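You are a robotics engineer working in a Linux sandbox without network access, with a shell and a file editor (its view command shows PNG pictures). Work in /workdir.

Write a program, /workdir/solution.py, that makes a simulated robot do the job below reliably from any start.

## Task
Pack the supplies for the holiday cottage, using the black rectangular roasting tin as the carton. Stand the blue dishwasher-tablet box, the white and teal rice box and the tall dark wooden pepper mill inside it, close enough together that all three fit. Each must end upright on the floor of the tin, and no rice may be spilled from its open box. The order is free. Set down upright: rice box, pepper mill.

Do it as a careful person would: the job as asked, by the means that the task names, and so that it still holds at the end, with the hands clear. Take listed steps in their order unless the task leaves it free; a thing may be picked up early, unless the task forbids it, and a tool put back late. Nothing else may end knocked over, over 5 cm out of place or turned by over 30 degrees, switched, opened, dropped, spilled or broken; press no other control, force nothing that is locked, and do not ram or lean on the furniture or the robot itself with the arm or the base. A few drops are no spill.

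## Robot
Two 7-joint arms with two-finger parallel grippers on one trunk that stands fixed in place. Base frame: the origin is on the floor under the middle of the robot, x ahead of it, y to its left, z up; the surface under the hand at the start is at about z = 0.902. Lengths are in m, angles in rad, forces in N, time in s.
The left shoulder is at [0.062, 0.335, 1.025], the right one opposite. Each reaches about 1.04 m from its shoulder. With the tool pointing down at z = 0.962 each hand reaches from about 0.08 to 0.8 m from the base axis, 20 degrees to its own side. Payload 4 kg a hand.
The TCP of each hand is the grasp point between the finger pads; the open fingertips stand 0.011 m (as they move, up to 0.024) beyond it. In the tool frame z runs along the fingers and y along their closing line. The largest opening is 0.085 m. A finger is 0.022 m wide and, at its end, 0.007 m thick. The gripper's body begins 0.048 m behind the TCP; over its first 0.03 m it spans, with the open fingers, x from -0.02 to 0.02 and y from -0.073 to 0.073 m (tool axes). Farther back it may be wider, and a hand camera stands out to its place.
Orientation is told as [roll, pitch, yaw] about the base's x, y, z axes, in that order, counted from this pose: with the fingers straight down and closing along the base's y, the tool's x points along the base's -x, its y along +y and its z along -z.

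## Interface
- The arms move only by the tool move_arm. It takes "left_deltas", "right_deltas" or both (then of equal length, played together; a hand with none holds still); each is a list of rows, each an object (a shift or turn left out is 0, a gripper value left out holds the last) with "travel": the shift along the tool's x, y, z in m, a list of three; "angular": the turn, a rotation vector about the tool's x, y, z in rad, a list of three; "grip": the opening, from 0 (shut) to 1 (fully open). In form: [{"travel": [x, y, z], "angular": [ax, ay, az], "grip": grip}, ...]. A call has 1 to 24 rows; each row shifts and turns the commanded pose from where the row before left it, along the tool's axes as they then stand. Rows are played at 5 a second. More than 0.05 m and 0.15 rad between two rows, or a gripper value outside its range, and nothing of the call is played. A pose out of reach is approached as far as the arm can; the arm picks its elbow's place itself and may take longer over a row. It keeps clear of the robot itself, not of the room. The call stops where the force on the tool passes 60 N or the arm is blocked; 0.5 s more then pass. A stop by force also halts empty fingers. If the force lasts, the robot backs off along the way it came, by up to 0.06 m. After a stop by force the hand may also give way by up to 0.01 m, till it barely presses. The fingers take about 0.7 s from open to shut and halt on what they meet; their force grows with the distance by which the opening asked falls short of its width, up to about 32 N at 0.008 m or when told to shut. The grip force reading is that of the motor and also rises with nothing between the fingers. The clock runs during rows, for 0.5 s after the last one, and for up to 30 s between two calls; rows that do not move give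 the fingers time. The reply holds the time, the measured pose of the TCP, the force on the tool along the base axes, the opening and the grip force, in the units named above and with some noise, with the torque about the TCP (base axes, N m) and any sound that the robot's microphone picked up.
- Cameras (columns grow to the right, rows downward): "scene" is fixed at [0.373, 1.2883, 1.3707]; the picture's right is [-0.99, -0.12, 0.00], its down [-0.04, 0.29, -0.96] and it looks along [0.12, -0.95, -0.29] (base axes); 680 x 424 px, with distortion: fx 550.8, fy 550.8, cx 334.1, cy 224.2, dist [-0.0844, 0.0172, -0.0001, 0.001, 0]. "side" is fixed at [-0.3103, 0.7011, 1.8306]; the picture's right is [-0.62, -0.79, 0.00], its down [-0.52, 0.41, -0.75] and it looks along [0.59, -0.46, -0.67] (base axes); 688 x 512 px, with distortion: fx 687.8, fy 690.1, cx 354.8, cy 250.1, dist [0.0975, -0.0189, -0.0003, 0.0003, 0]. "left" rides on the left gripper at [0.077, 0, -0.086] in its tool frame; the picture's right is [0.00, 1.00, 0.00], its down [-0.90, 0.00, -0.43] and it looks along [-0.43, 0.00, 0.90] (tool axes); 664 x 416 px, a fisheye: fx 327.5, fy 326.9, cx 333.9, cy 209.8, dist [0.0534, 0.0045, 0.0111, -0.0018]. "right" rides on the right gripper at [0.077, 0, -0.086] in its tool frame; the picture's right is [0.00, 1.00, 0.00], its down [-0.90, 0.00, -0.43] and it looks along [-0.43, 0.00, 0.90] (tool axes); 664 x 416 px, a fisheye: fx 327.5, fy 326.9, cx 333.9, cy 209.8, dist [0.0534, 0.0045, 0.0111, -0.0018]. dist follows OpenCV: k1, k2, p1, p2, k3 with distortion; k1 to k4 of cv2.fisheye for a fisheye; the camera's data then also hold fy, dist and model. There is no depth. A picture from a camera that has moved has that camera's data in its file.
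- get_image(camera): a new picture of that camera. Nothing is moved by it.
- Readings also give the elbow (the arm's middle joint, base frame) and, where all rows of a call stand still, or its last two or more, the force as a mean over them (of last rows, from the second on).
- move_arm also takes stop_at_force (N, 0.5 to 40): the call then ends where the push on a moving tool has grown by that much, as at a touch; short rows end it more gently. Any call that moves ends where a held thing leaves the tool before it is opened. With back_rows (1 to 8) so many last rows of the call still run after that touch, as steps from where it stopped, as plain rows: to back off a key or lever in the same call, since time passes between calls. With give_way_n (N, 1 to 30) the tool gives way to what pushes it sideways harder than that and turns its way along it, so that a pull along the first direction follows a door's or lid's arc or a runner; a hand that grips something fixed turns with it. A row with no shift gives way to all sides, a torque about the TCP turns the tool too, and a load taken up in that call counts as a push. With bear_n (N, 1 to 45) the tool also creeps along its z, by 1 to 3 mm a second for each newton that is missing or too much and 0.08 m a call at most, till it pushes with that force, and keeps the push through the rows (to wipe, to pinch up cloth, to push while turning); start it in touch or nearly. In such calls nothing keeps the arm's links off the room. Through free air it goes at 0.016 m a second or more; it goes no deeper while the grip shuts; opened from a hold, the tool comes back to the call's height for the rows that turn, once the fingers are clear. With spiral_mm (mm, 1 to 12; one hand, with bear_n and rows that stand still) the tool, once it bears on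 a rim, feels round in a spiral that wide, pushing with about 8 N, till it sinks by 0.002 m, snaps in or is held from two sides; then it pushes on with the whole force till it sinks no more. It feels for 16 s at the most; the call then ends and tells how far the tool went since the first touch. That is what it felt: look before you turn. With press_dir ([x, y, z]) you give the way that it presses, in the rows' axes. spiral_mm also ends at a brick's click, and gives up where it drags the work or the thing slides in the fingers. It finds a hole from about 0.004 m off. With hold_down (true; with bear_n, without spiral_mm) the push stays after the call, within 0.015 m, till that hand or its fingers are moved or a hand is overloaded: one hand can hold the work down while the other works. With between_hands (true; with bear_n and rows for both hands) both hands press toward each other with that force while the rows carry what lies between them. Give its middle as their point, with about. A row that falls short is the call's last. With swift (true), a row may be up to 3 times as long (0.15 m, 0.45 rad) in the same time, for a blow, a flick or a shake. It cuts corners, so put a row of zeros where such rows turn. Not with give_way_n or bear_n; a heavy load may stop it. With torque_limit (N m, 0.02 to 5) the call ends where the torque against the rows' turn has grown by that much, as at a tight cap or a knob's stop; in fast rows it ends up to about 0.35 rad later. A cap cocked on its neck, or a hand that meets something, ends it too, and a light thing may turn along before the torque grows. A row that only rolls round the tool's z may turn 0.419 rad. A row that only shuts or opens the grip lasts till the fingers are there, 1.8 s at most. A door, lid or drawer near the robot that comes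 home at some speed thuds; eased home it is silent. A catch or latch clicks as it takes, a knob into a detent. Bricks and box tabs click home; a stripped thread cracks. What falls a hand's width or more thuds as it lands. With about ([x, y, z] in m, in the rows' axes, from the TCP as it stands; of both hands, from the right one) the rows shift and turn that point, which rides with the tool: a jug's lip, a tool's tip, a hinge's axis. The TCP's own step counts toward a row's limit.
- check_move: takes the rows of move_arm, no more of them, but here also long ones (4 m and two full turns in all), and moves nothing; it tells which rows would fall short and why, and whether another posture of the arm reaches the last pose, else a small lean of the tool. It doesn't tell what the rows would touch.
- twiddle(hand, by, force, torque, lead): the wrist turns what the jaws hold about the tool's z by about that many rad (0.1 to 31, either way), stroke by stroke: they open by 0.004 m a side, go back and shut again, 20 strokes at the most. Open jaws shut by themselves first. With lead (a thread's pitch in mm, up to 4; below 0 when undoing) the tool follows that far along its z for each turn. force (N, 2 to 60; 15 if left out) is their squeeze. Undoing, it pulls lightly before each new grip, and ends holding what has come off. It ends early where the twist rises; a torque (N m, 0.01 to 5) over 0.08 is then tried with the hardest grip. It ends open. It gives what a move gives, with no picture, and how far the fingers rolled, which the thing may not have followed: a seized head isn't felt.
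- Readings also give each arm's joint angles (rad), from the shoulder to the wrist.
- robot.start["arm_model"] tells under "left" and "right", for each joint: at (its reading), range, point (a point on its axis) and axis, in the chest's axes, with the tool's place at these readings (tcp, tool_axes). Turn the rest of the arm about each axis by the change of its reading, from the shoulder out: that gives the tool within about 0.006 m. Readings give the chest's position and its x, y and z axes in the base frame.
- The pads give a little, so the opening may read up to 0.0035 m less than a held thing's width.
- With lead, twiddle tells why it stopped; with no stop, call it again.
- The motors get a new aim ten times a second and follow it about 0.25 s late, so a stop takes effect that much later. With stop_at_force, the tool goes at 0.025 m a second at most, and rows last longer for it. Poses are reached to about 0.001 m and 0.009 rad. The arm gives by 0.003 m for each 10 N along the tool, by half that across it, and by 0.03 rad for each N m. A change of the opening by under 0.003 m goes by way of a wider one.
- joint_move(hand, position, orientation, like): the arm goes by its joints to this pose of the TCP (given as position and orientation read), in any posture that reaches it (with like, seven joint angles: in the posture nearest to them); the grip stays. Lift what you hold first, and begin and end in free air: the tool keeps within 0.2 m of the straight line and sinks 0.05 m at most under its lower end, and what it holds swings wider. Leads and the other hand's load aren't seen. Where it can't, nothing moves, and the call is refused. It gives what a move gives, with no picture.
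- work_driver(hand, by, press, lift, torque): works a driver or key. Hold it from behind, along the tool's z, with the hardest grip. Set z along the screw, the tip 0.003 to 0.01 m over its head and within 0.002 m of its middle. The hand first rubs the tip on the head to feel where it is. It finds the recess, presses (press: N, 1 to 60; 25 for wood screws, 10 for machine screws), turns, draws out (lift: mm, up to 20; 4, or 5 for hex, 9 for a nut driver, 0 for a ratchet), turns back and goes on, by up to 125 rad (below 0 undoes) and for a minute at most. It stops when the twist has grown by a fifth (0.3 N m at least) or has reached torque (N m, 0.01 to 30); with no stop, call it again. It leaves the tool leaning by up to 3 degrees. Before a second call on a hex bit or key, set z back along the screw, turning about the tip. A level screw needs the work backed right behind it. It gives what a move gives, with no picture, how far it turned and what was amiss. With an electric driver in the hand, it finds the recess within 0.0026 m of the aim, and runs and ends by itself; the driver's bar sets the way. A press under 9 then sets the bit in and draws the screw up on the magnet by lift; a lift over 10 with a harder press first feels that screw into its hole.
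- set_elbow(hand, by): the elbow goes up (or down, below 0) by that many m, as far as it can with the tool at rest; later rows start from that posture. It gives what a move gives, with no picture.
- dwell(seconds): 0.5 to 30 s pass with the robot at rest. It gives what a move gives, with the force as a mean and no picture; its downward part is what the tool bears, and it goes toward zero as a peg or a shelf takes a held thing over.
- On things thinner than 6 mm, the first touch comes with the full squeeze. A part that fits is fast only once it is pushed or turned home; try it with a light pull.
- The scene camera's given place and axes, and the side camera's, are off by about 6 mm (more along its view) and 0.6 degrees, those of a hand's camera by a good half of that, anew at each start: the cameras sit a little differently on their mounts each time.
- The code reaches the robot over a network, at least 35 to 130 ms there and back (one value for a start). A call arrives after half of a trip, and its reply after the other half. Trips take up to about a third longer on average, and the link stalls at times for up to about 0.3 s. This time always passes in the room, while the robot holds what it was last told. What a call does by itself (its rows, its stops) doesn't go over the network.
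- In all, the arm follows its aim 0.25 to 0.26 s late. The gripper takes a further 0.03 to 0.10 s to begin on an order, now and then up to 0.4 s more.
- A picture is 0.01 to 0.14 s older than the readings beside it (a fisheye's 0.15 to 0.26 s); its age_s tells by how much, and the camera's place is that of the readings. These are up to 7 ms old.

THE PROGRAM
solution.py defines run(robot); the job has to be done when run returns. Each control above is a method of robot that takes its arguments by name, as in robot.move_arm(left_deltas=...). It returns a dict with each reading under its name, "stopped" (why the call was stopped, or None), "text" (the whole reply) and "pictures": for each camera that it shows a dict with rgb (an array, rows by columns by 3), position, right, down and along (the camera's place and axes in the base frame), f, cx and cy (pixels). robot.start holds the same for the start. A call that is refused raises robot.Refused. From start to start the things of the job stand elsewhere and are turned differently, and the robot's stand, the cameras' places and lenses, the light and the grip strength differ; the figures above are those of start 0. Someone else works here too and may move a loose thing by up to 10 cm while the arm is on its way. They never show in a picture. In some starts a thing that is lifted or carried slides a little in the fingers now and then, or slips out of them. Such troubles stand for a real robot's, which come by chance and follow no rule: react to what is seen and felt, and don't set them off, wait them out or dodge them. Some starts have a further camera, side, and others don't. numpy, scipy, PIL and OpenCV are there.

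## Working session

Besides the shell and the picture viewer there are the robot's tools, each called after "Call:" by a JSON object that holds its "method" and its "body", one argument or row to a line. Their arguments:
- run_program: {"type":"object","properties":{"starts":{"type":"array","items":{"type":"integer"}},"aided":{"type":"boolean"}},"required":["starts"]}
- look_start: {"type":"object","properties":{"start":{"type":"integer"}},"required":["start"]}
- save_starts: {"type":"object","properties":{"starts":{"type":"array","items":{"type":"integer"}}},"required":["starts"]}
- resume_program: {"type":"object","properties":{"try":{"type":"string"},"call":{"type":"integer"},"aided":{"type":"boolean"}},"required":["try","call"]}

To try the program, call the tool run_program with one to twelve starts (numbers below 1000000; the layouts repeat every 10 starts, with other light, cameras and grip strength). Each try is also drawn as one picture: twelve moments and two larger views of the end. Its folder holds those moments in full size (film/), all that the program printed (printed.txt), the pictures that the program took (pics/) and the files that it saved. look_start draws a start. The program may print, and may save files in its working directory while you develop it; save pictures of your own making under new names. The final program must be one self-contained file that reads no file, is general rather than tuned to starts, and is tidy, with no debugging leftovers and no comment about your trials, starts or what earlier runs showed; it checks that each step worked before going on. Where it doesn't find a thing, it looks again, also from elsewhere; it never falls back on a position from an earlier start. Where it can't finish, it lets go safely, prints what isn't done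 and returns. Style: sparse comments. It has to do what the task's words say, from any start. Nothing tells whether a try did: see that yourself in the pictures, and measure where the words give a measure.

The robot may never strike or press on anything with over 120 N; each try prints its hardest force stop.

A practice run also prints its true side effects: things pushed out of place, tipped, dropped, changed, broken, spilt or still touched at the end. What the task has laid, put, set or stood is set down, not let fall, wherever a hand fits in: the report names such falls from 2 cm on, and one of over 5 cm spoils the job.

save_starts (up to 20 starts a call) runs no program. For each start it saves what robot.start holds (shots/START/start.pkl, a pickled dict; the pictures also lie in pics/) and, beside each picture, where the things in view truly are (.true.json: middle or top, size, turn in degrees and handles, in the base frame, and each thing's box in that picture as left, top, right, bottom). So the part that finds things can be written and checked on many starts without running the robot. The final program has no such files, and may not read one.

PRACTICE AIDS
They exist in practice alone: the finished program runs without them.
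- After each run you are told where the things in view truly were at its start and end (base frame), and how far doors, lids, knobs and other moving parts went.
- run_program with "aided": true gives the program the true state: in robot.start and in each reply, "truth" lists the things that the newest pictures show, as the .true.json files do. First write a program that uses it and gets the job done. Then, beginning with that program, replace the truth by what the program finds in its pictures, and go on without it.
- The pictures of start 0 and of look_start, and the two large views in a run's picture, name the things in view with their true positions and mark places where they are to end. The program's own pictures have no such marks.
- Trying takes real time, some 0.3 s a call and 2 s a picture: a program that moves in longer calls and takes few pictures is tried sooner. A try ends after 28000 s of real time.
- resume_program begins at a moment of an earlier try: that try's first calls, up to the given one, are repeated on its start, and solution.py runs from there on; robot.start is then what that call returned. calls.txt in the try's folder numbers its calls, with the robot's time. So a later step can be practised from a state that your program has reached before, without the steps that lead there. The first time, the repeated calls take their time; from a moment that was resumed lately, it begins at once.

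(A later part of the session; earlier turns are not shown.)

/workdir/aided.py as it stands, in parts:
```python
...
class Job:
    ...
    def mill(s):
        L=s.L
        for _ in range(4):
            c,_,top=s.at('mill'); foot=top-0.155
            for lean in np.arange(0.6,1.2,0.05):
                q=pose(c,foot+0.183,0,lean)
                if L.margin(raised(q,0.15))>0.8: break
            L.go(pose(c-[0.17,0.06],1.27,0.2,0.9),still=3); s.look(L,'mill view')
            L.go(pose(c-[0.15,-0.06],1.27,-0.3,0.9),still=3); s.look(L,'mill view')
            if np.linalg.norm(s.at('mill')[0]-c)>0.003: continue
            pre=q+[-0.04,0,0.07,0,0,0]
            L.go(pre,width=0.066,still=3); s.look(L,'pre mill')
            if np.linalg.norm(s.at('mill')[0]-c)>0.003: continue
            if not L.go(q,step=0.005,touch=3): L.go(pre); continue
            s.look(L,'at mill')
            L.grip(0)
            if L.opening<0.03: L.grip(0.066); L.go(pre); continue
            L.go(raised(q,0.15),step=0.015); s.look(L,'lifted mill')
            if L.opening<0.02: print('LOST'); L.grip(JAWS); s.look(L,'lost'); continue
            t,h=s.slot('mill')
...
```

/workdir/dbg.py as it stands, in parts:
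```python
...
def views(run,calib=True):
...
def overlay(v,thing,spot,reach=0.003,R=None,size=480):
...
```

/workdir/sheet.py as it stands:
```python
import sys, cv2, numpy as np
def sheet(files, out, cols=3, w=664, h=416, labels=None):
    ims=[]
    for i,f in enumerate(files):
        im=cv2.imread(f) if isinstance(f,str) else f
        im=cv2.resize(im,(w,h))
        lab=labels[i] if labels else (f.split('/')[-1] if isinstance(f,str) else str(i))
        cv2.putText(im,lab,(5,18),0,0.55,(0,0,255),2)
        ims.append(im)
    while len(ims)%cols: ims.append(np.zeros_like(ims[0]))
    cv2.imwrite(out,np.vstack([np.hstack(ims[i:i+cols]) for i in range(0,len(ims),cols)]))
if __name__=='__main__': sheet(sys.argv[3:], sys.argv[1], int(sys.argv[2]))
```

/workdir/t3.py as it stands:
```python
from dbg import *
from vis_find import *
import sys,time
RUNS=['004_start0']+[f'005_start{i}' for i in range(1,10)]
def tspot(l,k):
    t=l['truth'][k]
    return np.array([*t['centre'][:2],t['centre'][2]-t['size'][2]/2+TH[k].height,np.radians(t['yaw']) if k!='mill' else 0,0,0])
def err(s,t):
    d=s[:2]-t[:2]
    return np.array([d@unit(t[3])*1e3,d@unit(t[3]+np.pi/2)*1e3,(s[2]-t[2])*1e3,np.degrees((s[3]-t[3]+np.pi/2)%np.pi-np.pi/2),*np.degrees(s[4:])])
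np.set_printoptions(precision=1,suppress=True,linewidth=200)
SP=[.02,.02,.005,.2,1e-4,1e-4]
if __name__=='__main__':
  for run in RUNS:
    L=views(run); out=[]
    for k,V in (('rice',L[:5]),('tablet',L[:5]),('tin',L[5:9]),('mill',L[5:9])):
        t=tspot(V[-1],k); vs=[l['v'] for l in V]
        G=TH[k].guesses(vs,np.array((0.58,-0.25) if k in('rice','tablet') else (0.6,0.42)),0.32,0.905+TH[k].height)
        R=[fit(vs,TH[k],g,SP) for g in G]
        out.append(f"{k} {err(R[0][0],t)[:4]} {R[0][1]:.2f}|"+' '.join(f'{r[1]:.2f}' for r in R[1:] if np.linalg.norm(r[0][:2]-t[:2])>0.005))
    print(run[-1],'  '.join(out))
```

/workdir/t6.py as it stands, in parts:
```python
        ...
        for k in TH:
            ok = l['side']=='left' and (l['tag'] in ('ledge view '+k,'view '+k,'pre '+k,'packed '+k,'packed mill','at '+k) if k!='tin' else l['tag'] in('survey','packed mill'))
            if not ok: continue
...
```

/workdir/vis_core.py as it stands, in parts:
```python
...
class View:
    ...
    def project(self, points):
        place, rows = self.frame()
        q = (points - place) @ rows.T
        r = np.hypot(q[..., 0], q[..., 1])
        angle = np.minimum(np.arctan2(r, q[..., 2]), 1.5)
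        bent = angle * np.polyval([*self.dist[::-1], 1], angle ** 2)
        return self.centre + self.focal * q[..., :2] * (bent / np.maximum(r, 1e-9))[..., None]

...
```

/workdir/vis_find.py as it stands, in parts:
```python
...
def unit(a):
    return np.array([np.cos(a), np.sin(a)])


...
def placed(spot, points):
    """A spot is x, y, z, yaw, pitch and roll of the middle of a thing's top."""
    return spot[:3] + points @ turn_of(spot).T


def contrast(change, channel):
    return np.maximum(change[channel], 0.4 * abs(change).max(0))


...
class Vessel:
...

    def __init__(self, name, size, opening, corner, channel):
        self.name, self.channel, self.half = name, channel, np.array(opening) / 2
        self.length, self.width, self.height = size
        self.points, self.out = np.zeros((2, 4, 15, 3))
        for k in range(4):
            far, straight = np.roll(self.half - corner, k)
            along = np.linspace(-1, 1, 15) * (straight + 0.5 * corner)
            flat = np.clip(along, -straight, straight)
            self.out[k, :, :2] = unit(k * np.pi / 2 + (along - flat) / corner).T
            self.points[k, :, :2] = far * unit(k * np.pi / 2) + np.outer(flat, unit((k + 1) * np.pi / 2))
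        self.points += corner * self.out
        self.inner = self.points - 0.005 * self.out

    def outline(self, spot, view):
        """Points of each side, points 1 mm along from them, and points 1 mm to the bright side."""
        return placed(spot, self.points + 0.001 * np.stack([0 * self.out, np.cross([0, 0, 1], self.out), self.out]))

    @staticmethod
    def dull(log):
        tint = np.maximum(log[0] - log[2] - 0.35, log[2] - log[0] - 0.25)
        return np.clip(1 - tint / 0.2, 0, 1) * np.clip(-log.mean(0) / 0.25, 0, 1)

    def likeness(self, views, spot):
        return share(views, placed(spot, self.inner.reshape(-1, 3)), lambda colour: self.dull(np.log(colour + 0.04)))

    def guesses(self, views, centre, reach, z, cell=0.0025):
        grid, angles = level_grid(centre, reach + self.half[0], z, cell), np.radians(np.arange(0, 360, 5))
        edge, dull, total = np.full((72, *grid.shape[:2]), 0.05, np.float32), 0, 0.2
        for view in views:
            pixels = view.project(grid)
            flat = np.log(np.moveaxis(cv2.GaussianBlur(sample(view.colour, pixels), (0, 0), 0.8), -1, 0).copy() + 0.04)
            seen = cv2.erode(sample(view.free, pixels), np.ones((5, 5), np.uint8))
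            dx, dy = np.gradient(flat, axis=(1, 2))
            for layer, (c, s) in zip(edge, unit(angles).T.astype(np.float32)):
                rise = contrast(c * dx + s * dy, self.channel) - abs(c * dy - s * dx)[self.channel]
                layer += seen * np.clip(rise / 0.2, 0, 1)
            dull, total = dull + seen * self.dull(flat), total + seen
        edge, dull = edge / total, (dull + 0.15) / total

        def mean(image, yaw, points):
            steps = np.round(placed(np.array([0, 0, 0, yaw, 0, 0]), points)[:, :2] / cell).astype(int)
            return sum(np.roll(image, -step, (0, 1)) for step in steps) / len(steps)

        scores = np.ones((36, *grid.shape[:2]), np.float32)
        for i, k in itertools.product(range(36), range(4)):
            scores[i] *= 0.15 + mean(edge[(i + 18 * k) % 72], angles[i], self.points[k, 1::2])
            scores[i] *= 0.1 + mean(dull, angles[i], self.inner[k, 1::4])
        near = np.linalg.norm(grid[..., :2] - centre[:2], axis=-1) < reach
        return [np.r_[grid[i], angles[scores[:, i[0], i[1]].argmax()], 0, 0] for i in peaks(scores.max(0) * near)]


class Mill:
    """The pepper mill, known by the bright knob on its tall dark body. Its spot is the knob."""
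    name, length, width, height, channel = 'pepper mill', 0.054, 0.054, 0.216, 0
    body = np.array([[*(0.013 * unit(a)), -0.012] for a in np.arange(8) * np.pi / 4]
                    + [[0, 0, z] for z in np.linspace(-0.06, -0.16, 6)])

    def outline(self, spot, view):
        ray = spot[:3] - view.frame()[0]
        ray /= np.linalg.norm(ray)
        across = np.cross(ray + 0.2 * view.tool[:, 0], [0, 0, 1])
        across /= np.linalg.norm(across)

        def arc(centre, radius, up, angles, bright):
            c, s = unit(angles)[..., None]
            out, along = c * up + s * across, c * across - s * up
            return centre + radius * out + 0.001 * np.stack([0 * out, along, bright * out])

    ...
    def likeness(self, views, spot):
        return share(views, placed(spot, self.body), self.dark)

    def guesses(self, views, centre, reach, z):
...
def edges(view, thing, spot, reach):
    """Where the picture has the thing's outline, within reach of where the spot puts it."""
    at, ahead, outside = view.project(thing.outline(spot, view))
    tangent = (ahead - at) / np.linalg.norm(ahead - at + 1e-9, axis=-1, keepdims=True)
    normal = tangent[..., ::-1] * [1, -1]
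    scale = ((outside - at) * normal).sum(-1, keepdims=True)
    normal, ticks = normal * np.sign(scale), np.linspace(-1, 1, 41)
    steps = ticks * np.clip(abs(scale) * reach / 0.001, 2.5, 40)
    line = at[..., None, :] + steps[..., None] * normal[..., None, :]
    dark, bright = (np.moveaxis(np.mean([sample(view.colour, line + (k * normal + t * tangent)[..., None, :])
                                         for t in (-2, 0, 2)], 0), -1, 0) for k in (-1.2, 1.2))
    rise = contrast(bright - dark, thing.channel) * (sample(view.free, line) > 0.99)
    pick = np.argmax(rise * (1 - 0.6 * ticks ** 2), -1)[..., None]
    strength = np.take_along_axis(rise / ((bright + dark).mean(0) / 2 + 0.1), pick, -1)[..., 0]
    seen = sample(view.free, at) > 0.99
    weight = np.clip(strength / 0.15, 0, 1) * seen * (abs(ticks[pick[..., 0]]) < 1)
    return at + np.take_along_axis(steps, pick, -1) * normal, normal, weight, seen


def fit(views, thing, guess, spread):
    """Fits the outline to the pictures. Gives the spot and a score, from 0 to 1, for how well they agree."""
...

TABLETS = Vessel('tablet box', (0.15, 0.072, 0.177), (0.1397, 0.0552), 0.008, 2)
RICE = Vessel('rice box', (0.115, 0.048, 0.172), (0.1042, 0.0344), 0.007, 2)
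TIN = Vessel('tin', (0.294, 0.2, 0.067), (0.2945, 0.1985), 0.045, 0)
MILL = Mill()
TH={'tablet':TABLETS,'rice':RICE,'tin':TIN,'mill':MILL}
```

View /workdir/v/a.png

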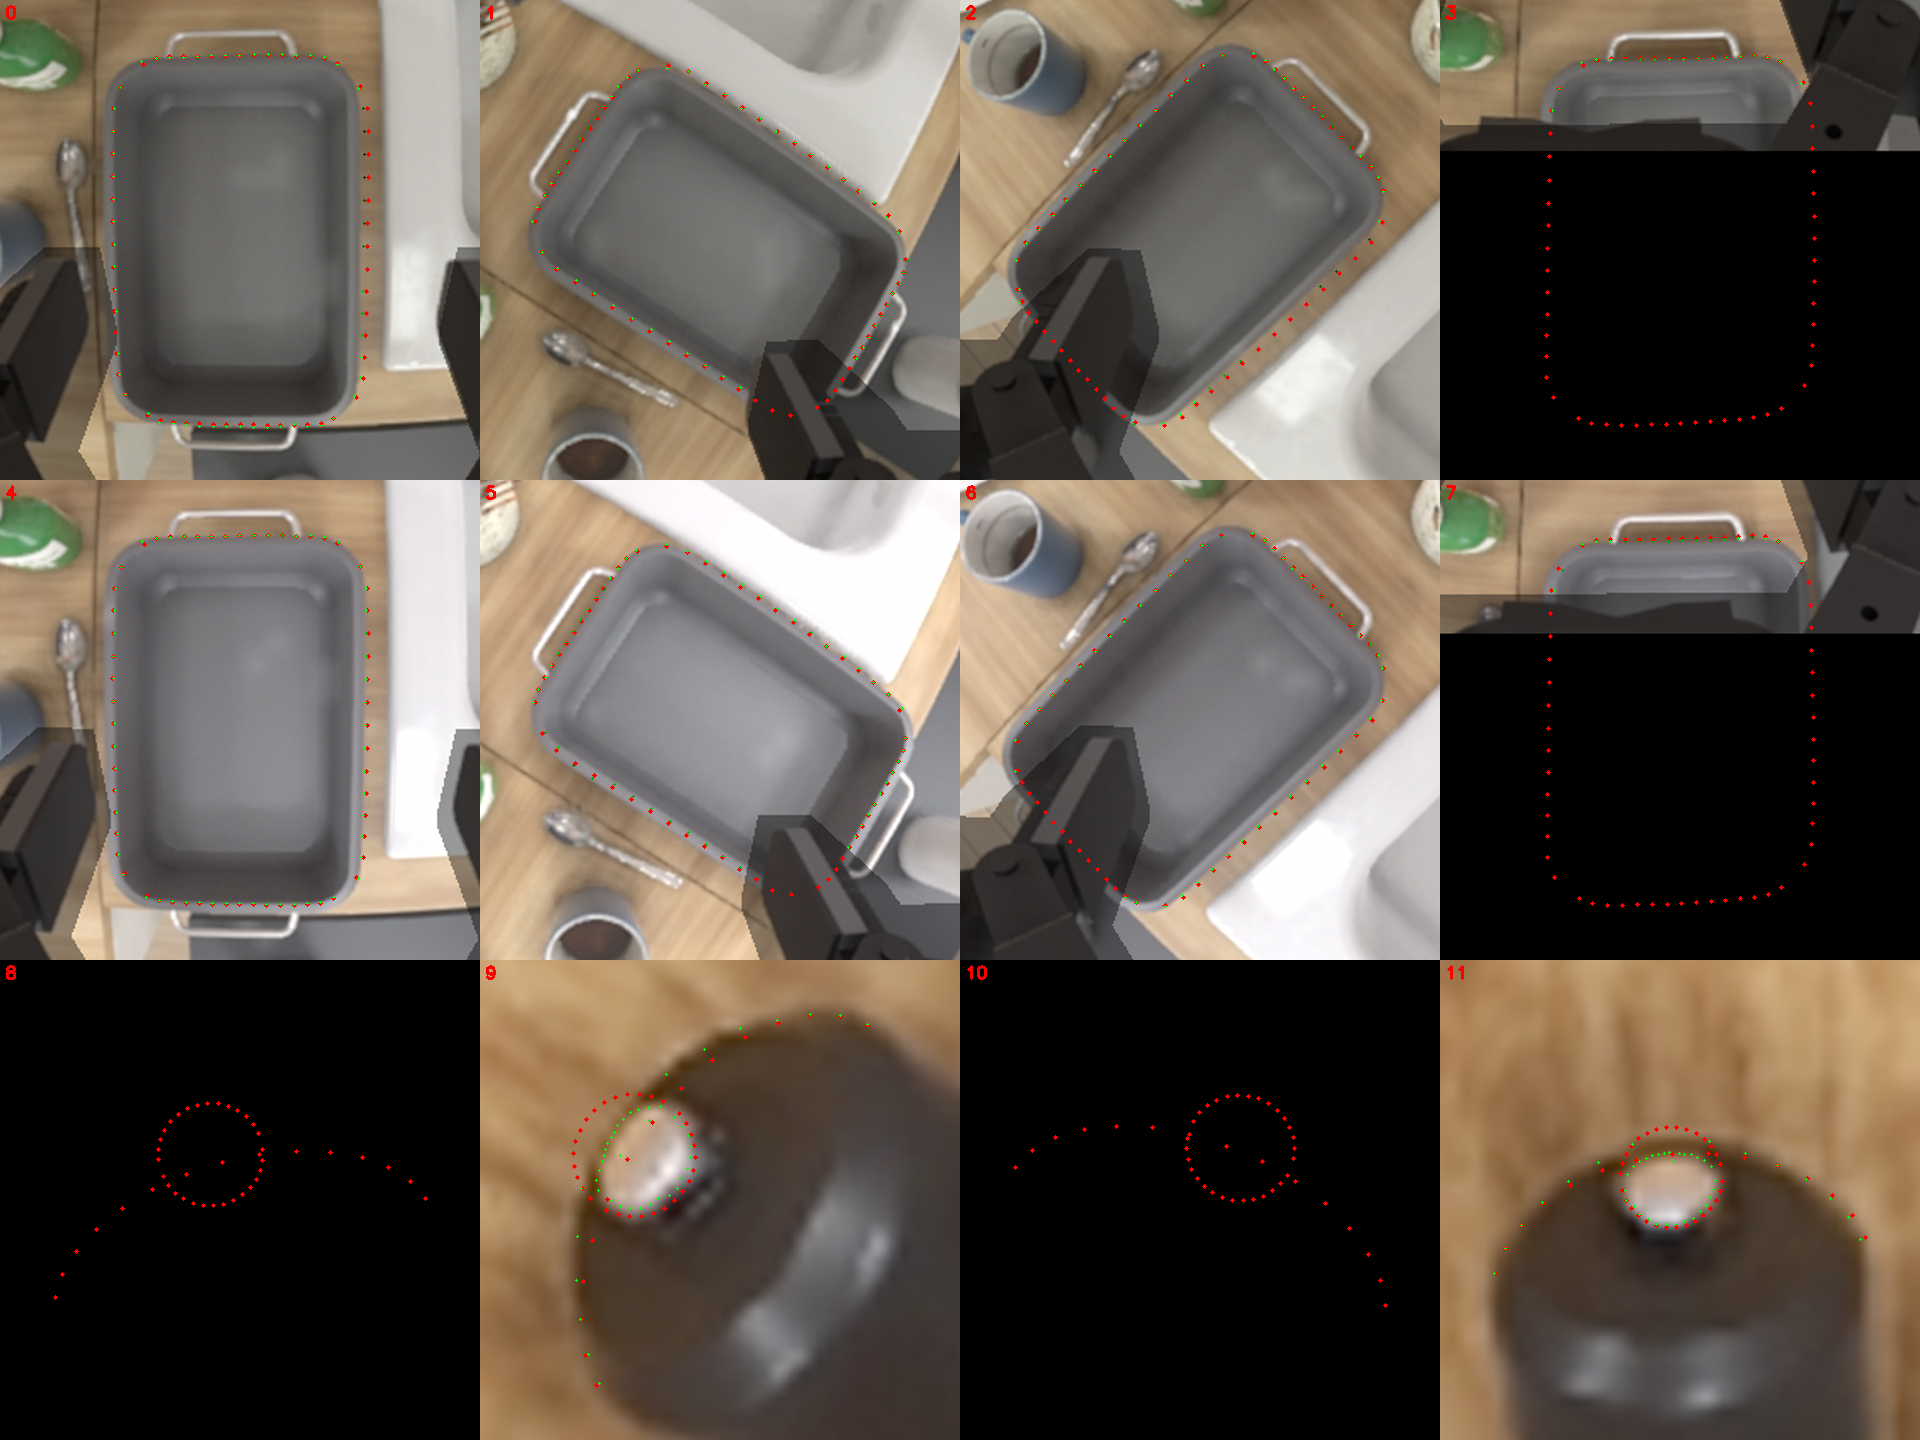

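```bash
cd /workdir && python - <<'E'
s=open('vis_find.py').read()
s=s.replace('''def contrast(change, channel):
    return np.maximum(change[channel], 0.4 * abs(change).max(0))''','''def contrast(change, tint):
    """The strength of a change of colour; one toward the given tint counts most."""
    return np.maximum(np.tensordot(tint, change, 1), 0.35 * abs(change).max(0))''')
s=s.replace("corner, channel):","corner, tint):").replace("self.name, self.channel, self.half = name, channel,","self.name, self.tint, self.half = name, np.float32(tint),")
s=s.replace("rise = contrast(c * dx + s * dy, self.channel) - abs(c * dy - s * dx)[self.channel]","rise = contrast(c * dx + s * dy, self.tint) - contrast(abs(c * dy - s * dx), self.tint)")
s=s.replace("thing.channel","thing.tint").replace("height, channel = 'pepper mill', 0.054, 0.054, 0.216, 0","height, tint = 'pepper mill', 0.054, 0.054, 0.217, (1, 0, 0)")
s=s.replace("0.008, 2)","0.008, (0, 0, 1))").replace("0.007, 2)","0.007, (0, 0, 1))").replace("0.045, 0)","0.036, (2, 0, -2))").replace("(0.294, 0.2, 0.067)","(0.294, 0.2, 0.068)")
a=s.index("        def arc(centre"); b=s.index("    @staticmethod\n    def dark")
s=s[:a]+'''        def arc(depth, radius, half_height, facing, bright):
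            up = facing * np.cross(across, ray) * np.hypot(ray[2], half_height / radius * np.hypot(*ray[:2]))
            c, s = unit(np.linspace(-1.4, 1.4, 15))[..., None]
            out, along = c * up + s * across, c * across - s * up
            centre = placed(spot, np.array([0, 0, -depth]))
            return centre + radius * out + 0.001 * np.stack([0 * out, along, bright * out])

        return np.stack([arc(0, *self.P[:2], 1, -1), arc(0, *self.P[:2], -1, -1), arc(*self.P[2:], 1, 1)], 1)
    P=[0.0056,0.003,0.016,0.0218,0.012]

'''+s[b:]
open('vis_find.py','w').write(s)
E
cat > t11.py <<'E'
from t3 import *
D=[]
for run in ['004_start0']+[f'005_start{i}' for i in (1,2,3,4,8)]:
    L=views(run)
    for l in [L[6],L[8]]+[l for l in L if l['tag'] in('mill view','pre mill','at mill','packed mill')]:
        t=tspot(l,'mill'); s,sc=fit([l['v']],MILL,t,[.005,.005,.002,1e-4,1e-4,1e-4]); D.append((l['v'],t,*edges(l['v'],MILL,s,0.002)))
        print(l['tag'],err(s,t)[:3],round(sc,2),end='; ')
    print()
def res(p):
    MILL.P=p[:5]
    return np.concatenate([(w*((v.project(MILL.outline(t+[0,0,p[5],0,0,0],v)[0])-at)*n).sum(-1)).ravel() for v,t,at,n,w,_ in D])
r=least_squares(res,MILL.P+[0],loss='soft_l1',x_scale=0.001); print(r.x*1000)
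E
python t11.py;  timeout 500 python -u t3.py | cut -c90-
```

```text
survey [ 1.6 -0.4  0.1] 1.0; survey [ 0.8  0.4 -0.1] 1.0; mill view [ 0.5  0.8 -0.1] 1.0; mill view [ 0.9 -0.3 -0.1] 1.0; pre mill [-0.1 -0.2 -0.3] 1.0; at mill [-0.8 -1.2  1.2] 0.45; packed mill [-0.8  0.5 -0.3] 0.87; packed mill [-0.7 -0.6 -0.2] 0.82; 
survey [ 2.2 -1.6  0.3] 1.0; survey [ 2.2 -0.9  0.2] 1.0; mill view [ 1.5 -0.5 -0. ] 1.0; mill view [ 1.5 -1.7  0. ] 1.0; pre mill [ 1.5 -1.4 -0.4] 1.0; at mill [ 1.  -1.7 -1. ] 0.46; packed mill [ 0.5 -0.9 -0.2] 0.92; packed mill [ 0.5 -1.4 -0.2] 0.85; 
survey [ 2.5 -0.4  0.3] 1.0; survey [2.4 0.3 0.2] 1.0; mill view [1.8 1.  0.1] 1.0; mill view [ 1.6 -0.1 -0. ] 1.0; pre mill [ 1.2  0.4 -0.2] 1.0; at mill [0.7 0.1 0.7] 0.37; packed mill [ 1.1  0.8 -0.1] 0.86; packed mill [ 1.3 -0.2 -0.2] 0.82; 
survey [1.8 0.3 0.1] 1.0; survey [1.8 0.9 0.1] 1.0; mill view [1.5 1.2 0. ] 1.0; mill view [ 1.5  0.5 -0.1] 1.0; pre mill [ 0.8  0.8 -0.4] 1.0; at mill [0.6 0.7 0.9] 0.35; packed mill [ 0.5  0.9 -0.2] 0.91; packed mill [ 0.9  0.2 -0.2] 0.83; 
survey [ 1.3 -0.3  0. ] 1.0; survey [ 0.7  0.3 -0.1] 1.0; mill view [ 0.4  0.6 -0.1] 1.0; mill view [ 0.3 -0.3 -0.1] 1.0; pre mill [ 0.1  0.1 -0.3] 1.0; at mill [-0.6 -0.1  1.4] 0.46; packed mill [ 0.2  0.1 -0.1] 0.87; packed mill [ 0.2 -0.5 -0.1] 0.84; 
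survey [ 2.3 -0.5  0.3] 1.0; survey [2.1 0.1 0.2] 1.0; mill view [1.8 0.6 0. ] 1.0; mill view [ 1.8 -0.4  0. ] 1.0; pre mill [ 1.5 -0.5 -0.3] 1.0; at mill [ 1.  -0.9  0.7] 0.52; packed mill [ 0.4  0.2 -0.3] 0.93; packed mill [ 0.7 -0.5 -0.2] 0.83; 
[ 5.1 -2.3 17.4 22.2 14.   2. ]
 tin [-0.2  0.7 -1.   0.1] 0.95|0.51 0.45  mill [-0.8  0.3  2.3  0. ] 1.00|0.37 0.27
 tin [ 0.7 -1.3 -1.1  0. ] 1.00|0.51 0.39  mill [ 1.7 -1.4  0.8 -0. ] 1.00|0.49 0.38
 tin [ 1.   0.6 -1.4  0.1] 1.00|0.55 0.52  mill [ 2.5 -0.   0.3  0. ] 1.00|0.34 0.38
 tin [ 0.7  0.9 -1.9  0.1] 1.00|0.54 0.41  mill [ 1.7  0.7  0.2 -0. ] 1.00|0.32 0.37
 tin [-0.2 -0.2 -0.9  0. ] 0.97|0.51 0.46  mill [-0.2 -0.2  1.5  0. ] 1.00|0.36 0.27
 tin [ 0.7  1.  -1.   0.1] 0.96|0.50 0.44  mill [ 0.5  0.4  1.2 -0. ] 1.00|0.56 0.29
 tin [ 1.4 -0.5 -0.4  0.1] 0.98|0.51 0.53  mill [-0.1 -0.5  3.5  0. ] 1.00|0.28 0.34
 tin [-0.1  0.1 -0.9  0.2] 0.98|0.49 0.47  mill [ 0.6  0.2  1.  -0. ] 1.00|0.19 0.52
 tin [ 0.9  0.4 -1.5  0.1] 1.00|0.52 0.55  mill [ 1.6 -0.2  0.8  0. ] 1.00|0.35 0.41
 tin [-0.3 -0.1 -2.4  0.1] 1.00|0.41 0.43  mill [ 0.7 -0.4  0.3 -0. ] 1.00|0.19 0.28
```

```bash
cd /workdir && python - <<'E'
s=open('vis_find.py').read()
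s=s.replace("""        return np.stack([arc(0, *self.P[:2], 1, -1), arc(0, *self.P[:2], -1, -1), arc(*self.P[2:], 1, 1)], 1)
    P=[0.0056,0.003,0.016,0.0218,0.012]
""","""        knob = [arc(0, 0.0052, 0.0024, facing, -1) for facing in (1, -1)]
        return np.stack([*knob, arc(0.017, 0.022, 0.0135, 1, 1)], 1)
""").replace("0.217, (1","0.2185, (1").replace("0.2, 0.068)","0.2, 0.067)")
s=s.replace("return at + np.take_along_axis(steps, pick, -1) * normal, normal, weight, seen","return at + np.take_along_axis(steps, pick, -1) * normal, normal / np.maximum(1, 0.5 * abs(scale)), weight, seen")
open('vis_find.py','w').write(s)
E
cat > t12.py <<'E'
from t3 import *
from collections import defaultdict
A=defaultdict(list)
for run in RUNS:
    L=views(run)
    for i,l in enumerate(L):
        tag=l['tag']; k=tag.split()[-1]; v=l['v']
        if tag=='mill view': k='mill'
        if k not in TH: continue
        t=tspot(l,k); T=TH[k]; kind=tag.rsplit(' ',1)[0]
        if kind in('view','pre','ledge view','after ledge','packed','mill'):
            G=T.guesses([v],t[:2]+[0.02,-0.03],0.12,t[2]); R=[fit([v],T,g,[.02,.02,.002,.2,1e-4,1e-4]) for g in G]
            s,sc=max(R,key=lambda r:r[1]); e=err(s,t); o=max([r[1] for r in R if np.linalg.norm(r[0][:2]-t[:2])>0.006]+[0])
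            A[k,kind].append([*e[:4],sc*100,o*100])
            if sc<0.8 or abs(e[:2]).max()>4.5: print('  bad',run,i,tag,e,round(sc,2))
        if kind in('at','lifted','carried','beside','over'):
            R=[fit([v],T,t+[0,0,dz,0,0,0],[.01,.01,.01,.05,.05 if k!='mill' else 1e-4,.02 if k!='mill' else 1e-4]) for dz in(0,0.008,0.016,-0.008)]
            s,sc=max(R,key=lambda r:r[1]); e=err(s,t)
            A[k,'hand'].append([*e,sc*100])
            if sc<0.75 or abs(e[:3]).max()>5: print('  bad',run,i,tag,e,round(sc,2),l['truth'][k]['tilt'])
        if kind in('beside','over','packed'):
            t=tspot(l,'tin'); s,sc=fit([v],TIN,t+[0.002,0.002,0,0,0,0],[.005,.005,.001,.05,1e-4,1e-4])
            A['tin',tag].append([*err(s,t)[:4],sc*100])
for k in sorted(A): a=np.array(A[k]); print(k,len(a),'med',np.median(a,0),'min',a.min(0),'max',a.max(0))
E
timeout 570 python -u t12.py
```

```text
  bad 004_start0 12 lifted rice [-1.9  0.9 -4.2  0.3  0.3  0. ] 0.0 1
  bad 004_start0 13 carried rice [-1.8  1.1 -5.  -0.6  0.4  0. ] 0.0 1
  bad 004_start0 29 pre tablet [ 5.1 -0.1 -1.1 -0.1  0.   0. ] 1.0
  bad 004_start0 30 at tablet [ 5.3 -0.  -0.5 -0.1 -0.4  0.1] 1.0 1
  bad 005_start1 11 at rice [ 0.5  0.6  6.2  0.1 -0.4  0. ] 1.0 1
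  bad 005_start1 12 lifted rice [ 0.5  0.1  4.4 -0.6 -0.3  0. ] 0.0 1
  bad 005_start1 13 carried rice [ 0.4 -0.1  3.  -0.3 -0.2  0. ] 0.0 1
  bad 005_start1 24 over rice [-1.7  1.2  0.3  0.  -0.3  0. ] 0.7 0
  bad 005_start2 21 at rice [0.1 0.3 1.  0.2 1.  0. ] 0.66 0
  bad 005_start2 22 lifted rice [-0.4  0.5 -2.2  0.1  1.1  0. ] 0.43 0
  bad 005_start2 23 beside rice [ 0.4  0.  -1.8  0.3  0.7  0. ] 0.45 0
  bad 005_start2 24 over rice [-0.1  0.4 -1.7  0.2  0.8  0. ] 0.46 0
  bad 005_start2 27 packed rice [-16.3  33.2   0.2  -0.4  -0.   -0. ] 0.64
  bad 005_start2 46 packed tablet [-12.2  -2.7   2.8   1.5   0.   -0. ] 0.77
  bad 005_start2 50 at mill [ 0.2  0.1  1.2  0.  -0.   0. ] 0.71 0
  bad 005_start3 11 at rice [-2.   0.8  1.2 -0.   0.8  0. ] 0.5 1
  bad 005_start3 12 lifted rice [-1.3 -0.  -1.5 -0.4  1.   0. ] 0.42 1
  bad 005_start3 13 carried rice [-0.6 -0.6 -2.9  0.1  0.2  0. ] 0.35 1
  bad 005_start3 22 lifted rice [-1.3  1.7 -0.8  0.4  0.4  0. ] 0.0 1
  bad 005_start3 23 beside rice [-1.7  2.1 -1.1  0.4  0.4  0. ] 0.0 1
  bad 005_start3 24 over rice [-1.7  2.  -0.9  0.6  0.4  0. ] 0.0 1
  bad 005_start3 28 view tablet [20.9 78.2 -0.  20.7  0.   0. ] 0.27
  bad 005_start3 31 lifted tablet [ 0.1 -0.2 -0.8  0.1  0.1  0. ] 0.55 1
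  bad 005_start3 32 carried tablet [-0.2 -2.7  8.2  0.1 -0.   0. ] 0.64 1
  bad 005_start3 50 at mill [ 0.2  0.6  1.1 -0.  -0.   0. ] 0.71 0
  bad 005_start3 51 lifted mill [-0.7  0.9  0.5  0.  -0.  -0. ] 0.67 0
  bad 005_start3 52 over mill [ 1.1  0.7 -0.6  0.  -0.  -0. ] 0.62 0
  bad 005_start4 28 view tablet [ 2.9 -0.5 -1.4  0.3  0.  -0. ] 0.77
  bad 005_start5 10 pre tablet [-7.1 -0.4  1.1  0.4  0.  -0. ] 0.83
  bad 005_start5 20 pre tablet [ 2.  -1.6  0.2  0.4 -0.  -0. ] 0.69
  bad 005_start5 21 at tablet [ 2.7 -1.8  1.   0.5  1.   0. ] 0.71 0
  bad 005_start5 22 lifted tablet [ 3.8 -0.8 -2.5  0.5  1.5  0. ] 0.65 1
  bad 005_start5 31 lifted rice [ 0.8  0.1 -9.7 -0.1  0.8  0. ] 1.0 0
  bad 005_start5 32 carried rice [ -0.2  -1.1 -10.5   0.2   1.4   0. ] 0.77 0
  bad 005_start5 38 view rice [-0.1  0.6 -0.3  1.  -0.   0. ] 0.69
  bad 005_start5 39 pre rice [-0.4  0.9  0.3 -0.9 -0.  -0. ] 0.38
  bad 005_start5 40 at rice [-1.4  0.5 -6.9 -0.1 -0.6  0. ] 0.55 0
  bad 005_start5 41 view rice [-0.6 -0.4 -0.3  0.5 -0.   0. ] 0.48
  bad 005_start5 42 pre rice [ 29.9 -67.    0.1 -88.7   0.    0. ] 0.34
  bad 005_start5 43 at rice [-1.4  0.4 -8.7 -0.1 -0.9  0. ] 0.5 0
  bad 005_start5 44 view rice [-0.4  0.6 -0.4 -0.8 -0.   0. ] 0.43
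  bad 005_start5 45 pre rice [-0.7 -1.6  0.9  0.  -0.   0. ] 0.43
  bad 005_start5 46 at rice [-1.7 -0.2 -9.6  0.1 -0.6  0. ] 0.57 0
  bad 005_start5 47 view rice [-0.4 -0.  -0.3  2.5 -0.   0. ] 0.56
  bad 005_start5 48 pre rice [-0.4 -0.7  0.4 -1.7 -0.   0. ] 0.34
  bad 005_start5 49 at rice [ -1.6  -0.4 -10.   -0.   -0.6   0. ] 0.55 0
  bad 005_start7 11 at rice [-2.9 -0.2  0.1 -0.1  1.1  0. ] 0.72 1
  bad 005_start7 13 carried rice [ -3.3   1.2 -19.7  -2.1   0.6  -0.1] 0.16 48
  bad 005_start7 16 after ledge rice [ 18.3 -91.8  -0.9  38.8  -0.    0. ] 0.67
  bad 005_start7 18 ledge view rice [70.2 24.1  0.2 21.9  0.  -0. ] 0.44
  bad 005_start7 19 view rice [-35.3 -74.    0.1  18.7   0.    0. ] 0.31
  bad 005_start7 20 pre rice [69.2 64.   0.1 23.5  0.   0. ] 0.59
  bad 005_start7 21 view rice [-53.9 -60.2  -0.    3.4   0.    0. ] 0.3
  bad 005_start7 22 pre rice [83.8 44.1  2.9  8.   0.   0. ] 0.6
  bad 005_start7 23 view rice [-55.7 -38.6   0.    3.5   0.    0. ] 0.33
  bad 005_start7 24 pre rice [84.8 46.6  0.2  6.7 -0.  -0. ] 0.53
  bad 005_start7 25 view rice [-55.1 -55.3   0.    3.7  -0.    0. ] 0.34
  bad 005_start7 26 pre rice [85.  46.3  0.4  6.4 -0.  -0. ] 0.53
  bad 005_start8 12 lifted rice [-2.1 -0.9 -7.6 -0.2  0.8  0. ] 0.9 1
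  bad 005_start8 13 carried rice [-1.6 -0.1 -7.1  0.3  0.8  0. ] 0.79 0
  bad 005_start8 20 pre rice [-0.3  0.3  1.2  0.2 -0.  -0. ] 0.75
  bad 005_start8 21 at rice [ 0.6  0.3 -0.7  0.2  0.8  0. ] 0.56 0
  bad 005_start8 22 lifted rice [-1.   0.2 -3.5  0.3  1.3  0. ] 0.34 0
  bad 005_start8 23 beside rice [-0.  -0.1 -6.2  0.2  0.4  0. ] 0.36 0
  bad 005_start8 24 over rice [-1.   0.6 -6.4  0.3  0.2  0. ] 0.46 1
  bad 005_start8 27 packed rice [-14.5  33.4   0.2   0.1  -0.   -0. ] 0.65
  bad 005_start8 36 lifted tablet [ 3.1 -0.9 -6.3  0.5  0.5 -0. ] 0.94 1
  bad 005_start8 37 carried tablet [ 2.4 -1.3 -5.4  0.5  0.6  0.1] 0.91 0
  bad 005_start8 44 pre tablet [ 1.9 -1.5  1.3  0.4 -0.  -0. ] 0.69
  bad 005_start8 45 at tablet [ 2.7 -1.8  1.2  0.4  1.   0.1] 0.74 0
  bad 005_start8 46 lifted tablet [ 3.6 -0.2 -1.5  0.5  1.   0. ] 0.57 1
  bad 005_start8 51 packed tablet [-14.   -3.4   2.3   0.8   0.   -0. ] 0.78
  bad 005_start9 12 lifted rice [ -2.1  -0.7 -12.8   0.1   0.8   0. ] 1.0 1
  bad 005_start9 13 carried rice [-1.2  1.2 -0.9  0.1  0.4 -0. ] 0.61 1
  bad 005_start9 16 after ledge rice [ -3.2 -83.7   0.1   1.1   0.    0. ] 0.64
  bad 005_start9 18 ledge view rice [ 0.1  0.3 -1.2  1.  -0.  -0. ] 0.65
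  bad 005_start9 19 view rice [-10.4 -92.7   0.1   1.3   0.    0. ] 0.57
  bad 005_start9 20 pre rice [ -1.3 -66.5  -0.4  -0.    0.   -0. ] 0.54
  bad 005_start9 21 at rice [ -0.1  -1.3 -11.    0.5   0.9   0. ] 1.0 0
  bad 005_start9 22 view rice [-0.4  0.8 -0.5  0.6  0.   0. ] 0.57
  bad 005_start9 23 pre rice [ -0.3 -63.8  -0.2   0.1   0.   -0. ] 0.69
  bad 005_start9 24 at rice [  0.4  -1.  -10.8   0.6   1.2   0. ] 1.0 0
  bad 005_start9 25 view rice [-10.4 -93.4   0.2   4.    0.    0. ] 0.66
  bad 005_start9 26 pre rice [ -2.5 -64.8  -0.2   0.3   0.   -0. ] 0.69
  bad 005_start9 27 at rice [ -0.5  -1.1 -10.5   0.4   1.3   0. ] 1.0 0
  bad 005_start9 28 view rice [-0.5  0.7 -0.6  1.2  0.   0. ] 0.6
  bad 005_start9 29 pre rice [-0.8 -0.6  0.1  3.3 -0.   0. ] 0.69
  bad 005_start9 30 at rice [ -0.5  -0.6 -10.3   0.3   1.   -0. ] 0.96 0
('mill', 'hand') 18 med [ -0.2   0.    0.7   0.   -0.   -0.  100. ] min [-2.2 -2.4 -1.5 -0.  -0.  -0.  61.9] max [  1.1   2.3   1.9   0.    0.    0.  100. ]
('mill', 'mill') 12 med [  0.5   0.3  -0.1   0.  100.   64.8] min [ -0.6  -1.4  -0.1  -0.  100.   49.9] max [  1.    0.9  -0.    0.  100.   84. ]
('mill', 'packed') 12 med [ 0.3 -0.1 -0.   0.  84.7 43.3] min [-1.  -1.2 -0.1 -0.  81.3 19.5] max [ 1.1  0.6  0.1  0.  93.5 59.6]
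('mill', 'pre') 6 med [  0.3  -0.2   0.1  -0.  100.   42.2] min [-0.6 -1.5 -0.2 -0.  99.9  0. ] max [  0.7   0.8   0.2   0.  100.   59.9]
('rice', 'after ledge') 9 med [ -0.7  -0.   -0.9  -0.1 100.   53.7] min [ -3.2 -91.8  -2.5  -0.5  64.4  49.3] max [ 18.3   1.    2.7  38.8 100.   67.5]
('rice', 'hand') 59 med [-1.2  0.2 -1.   0.1  0.6  0.  78.8] min [ -3.3  -2.1 -19.7  -2.1  -0.9  -0.1   0. ] max [  0.8   2.1   6.2   0.6   1.4   0.  100. ]
('rice', 'ledge view') 9 med [ -0.2   0.4  -0.2   0.1 100.   52.7] min [-2.1 -0.6 -1.2 -0.4 43.9 43.9] max [ 70.2  24.1   0.2  21.9 100.   75.1]
('rice', 'packed') 6 med [-1.   1.1 -1.1 -0.1 97.4 63. ] min [-16.3  -1.5  -1.8  -0.4  63.7  54.4] max [ -0.   33.4   0.2   0.3 100.   72.6]
('rice', 'pre') 31 med [ -0.8   0.1   0.1   0.  100.   54.8] min [ -2.5 -67.   -3.6 -88.7  33.7  26.9] max [ 85.   64.    2.9  23.5 100.   72.4]
('rice', 'view') 31 med [ -1.3   0.3  -0.3   0.1 100.   55.4] min [-55.7 -93.4  -2.6  -0.8  30.2  30.2] max [  1.    1.4   2.1  18.7 100.   84.9]
('tablet', 'after ledge') 7 med [  2.2  -0.9  -0.5   0.2 100.   53.9] min [ 1.6 -1.4 -2.6 -0.2 96.6 39.2] max [  4.2   0.5   3.1   0.6 100.   60.4]
('tablet', 'hand') 51 med [ 2.5 -0.8 -0.1  0.1  0.   0.  93.8] min [-0.2 -2.7 -6.3 -0.6 -1.4 -0.1 55.1] max [  5.3   4.9   8.2   0.9   1.5   0.1 100. ]
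('tablet', 'ledge view') 7 med [  2.4  -0.7   0.2   0.3 100.   47.6] min [  1.7  -1.2  -0.3  -0.2 100.   43.5] max [  3.3   0.6   0.5   0.6 100.   51.9]
('tablet', 'packed') 7 med [ 3.1 -1.6  0.4  0.1 95.5 78.3] min [-14.   -3.4  -0.5  -1.   77.3  68.7] max [ 3.6 -0.5  2.8  1.5 98.4 87.1]
('tablet', 'pre') 15 med [ 2.  -0.7  0.7  0.2 96.6 66.4] min [-7.1 -1.6 -3.  -0.3 68.9 37.9] max [  5.1   0.9   3.1   0.4 100.   82.7]
('tablet', 'view') 15 med [ 2.1 -0.6  0.8  0.1 97.1 50.5] min [ 1.4 -1.5 -3.1 -0.2 27.2 27.2] max [ 20.9  78.2   1.9  20.7 100.   66.5]
('tin', 'beside rice') 6 med [-0.9  0.  -0.  -1.   0. ] min [-2.2 -2.1 -0.2 -2.   0. ] max [0.1 2.5 0.2 0.3 0. ]
('tin', 'beside tablet') 7 med [  0.5  -0.9   0.1  -0.1 100. ] min [-0.3 -3.3 -0.4 -0.3 70.5] max [  1.2   1.    0.2   0.7 100. ]
('tin', 'over mill') 6 med [ 0.9  0.2 -0.   0.1 54.5] min [-0.4 -5.  -0.3 -0.4  0. ] max [ 1.1  0.9  0.1  0.7 73.5]
('tin', 'over rice') 6 med [-0.5 -0.7 -0.3  0.  64.7] min [-2.3 -1.4 -0.3 -0.1 60.5] max [ 0.4  0.   0.4  0.1 69.3]
('tin', 'over tablet') 7 med [ 1.8  0.   0.   0.2 34. ] min [-0.2 -1.5 -0.1  0.1 28. ] max [ 9.4  0.3  0.2  0.7 46.6]
('tin', 'packed mill') 12 med [ 0.7  0.4  0.   0.  71.7] min [-0.6 -1.1 -0.1 -0.1 61.7] max [ 1.   0.9  0.1  0.1 77.8]
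('tin', 'packed rice') 6 med [ 0.7  0.6  0.   0.  76.4] min [-0.7 -0.8 -0.2 -0.  70.8] max [ 1.2  0.9  0.2  0.1 77.7]
('tin', 'packed tablet') 7 med [ 0.7  0.7 -0.   0.1 74.2] min [-0.3 -1.1 -0.2 -0.  72.6] max [  1.3   0.9   0.1   0.1 100. ]
```

```bash
cd /workdir && cat > t13.py <<'E'
from t3 import *
from sheet import sheet
ims=[];lab=[]
C={0:[12],2:[21,27,46],3:[11,28,31,52],5:[10,20],8:[20,23]}
for r,I in C.items():
    L=views(RUNS[r])
    for i in I:
        l=L[i]; k=l['tag'].split()[-1]; t=tspot(l,k); s,sc=fit([l['v']],TH[k],t,[.005,.005,.004,.05,.02,.02])
        ims.append(overlay(l['v'],TH[k],s)); lab.append(f"{r} {l['tag']} {sc:.2f} like {TH[k].likeness([l['v']],s):.2f}")
sheet(ims,'v/a.png',4,480,480,lab)
E
python t13.py
```

```text
(no output)
```

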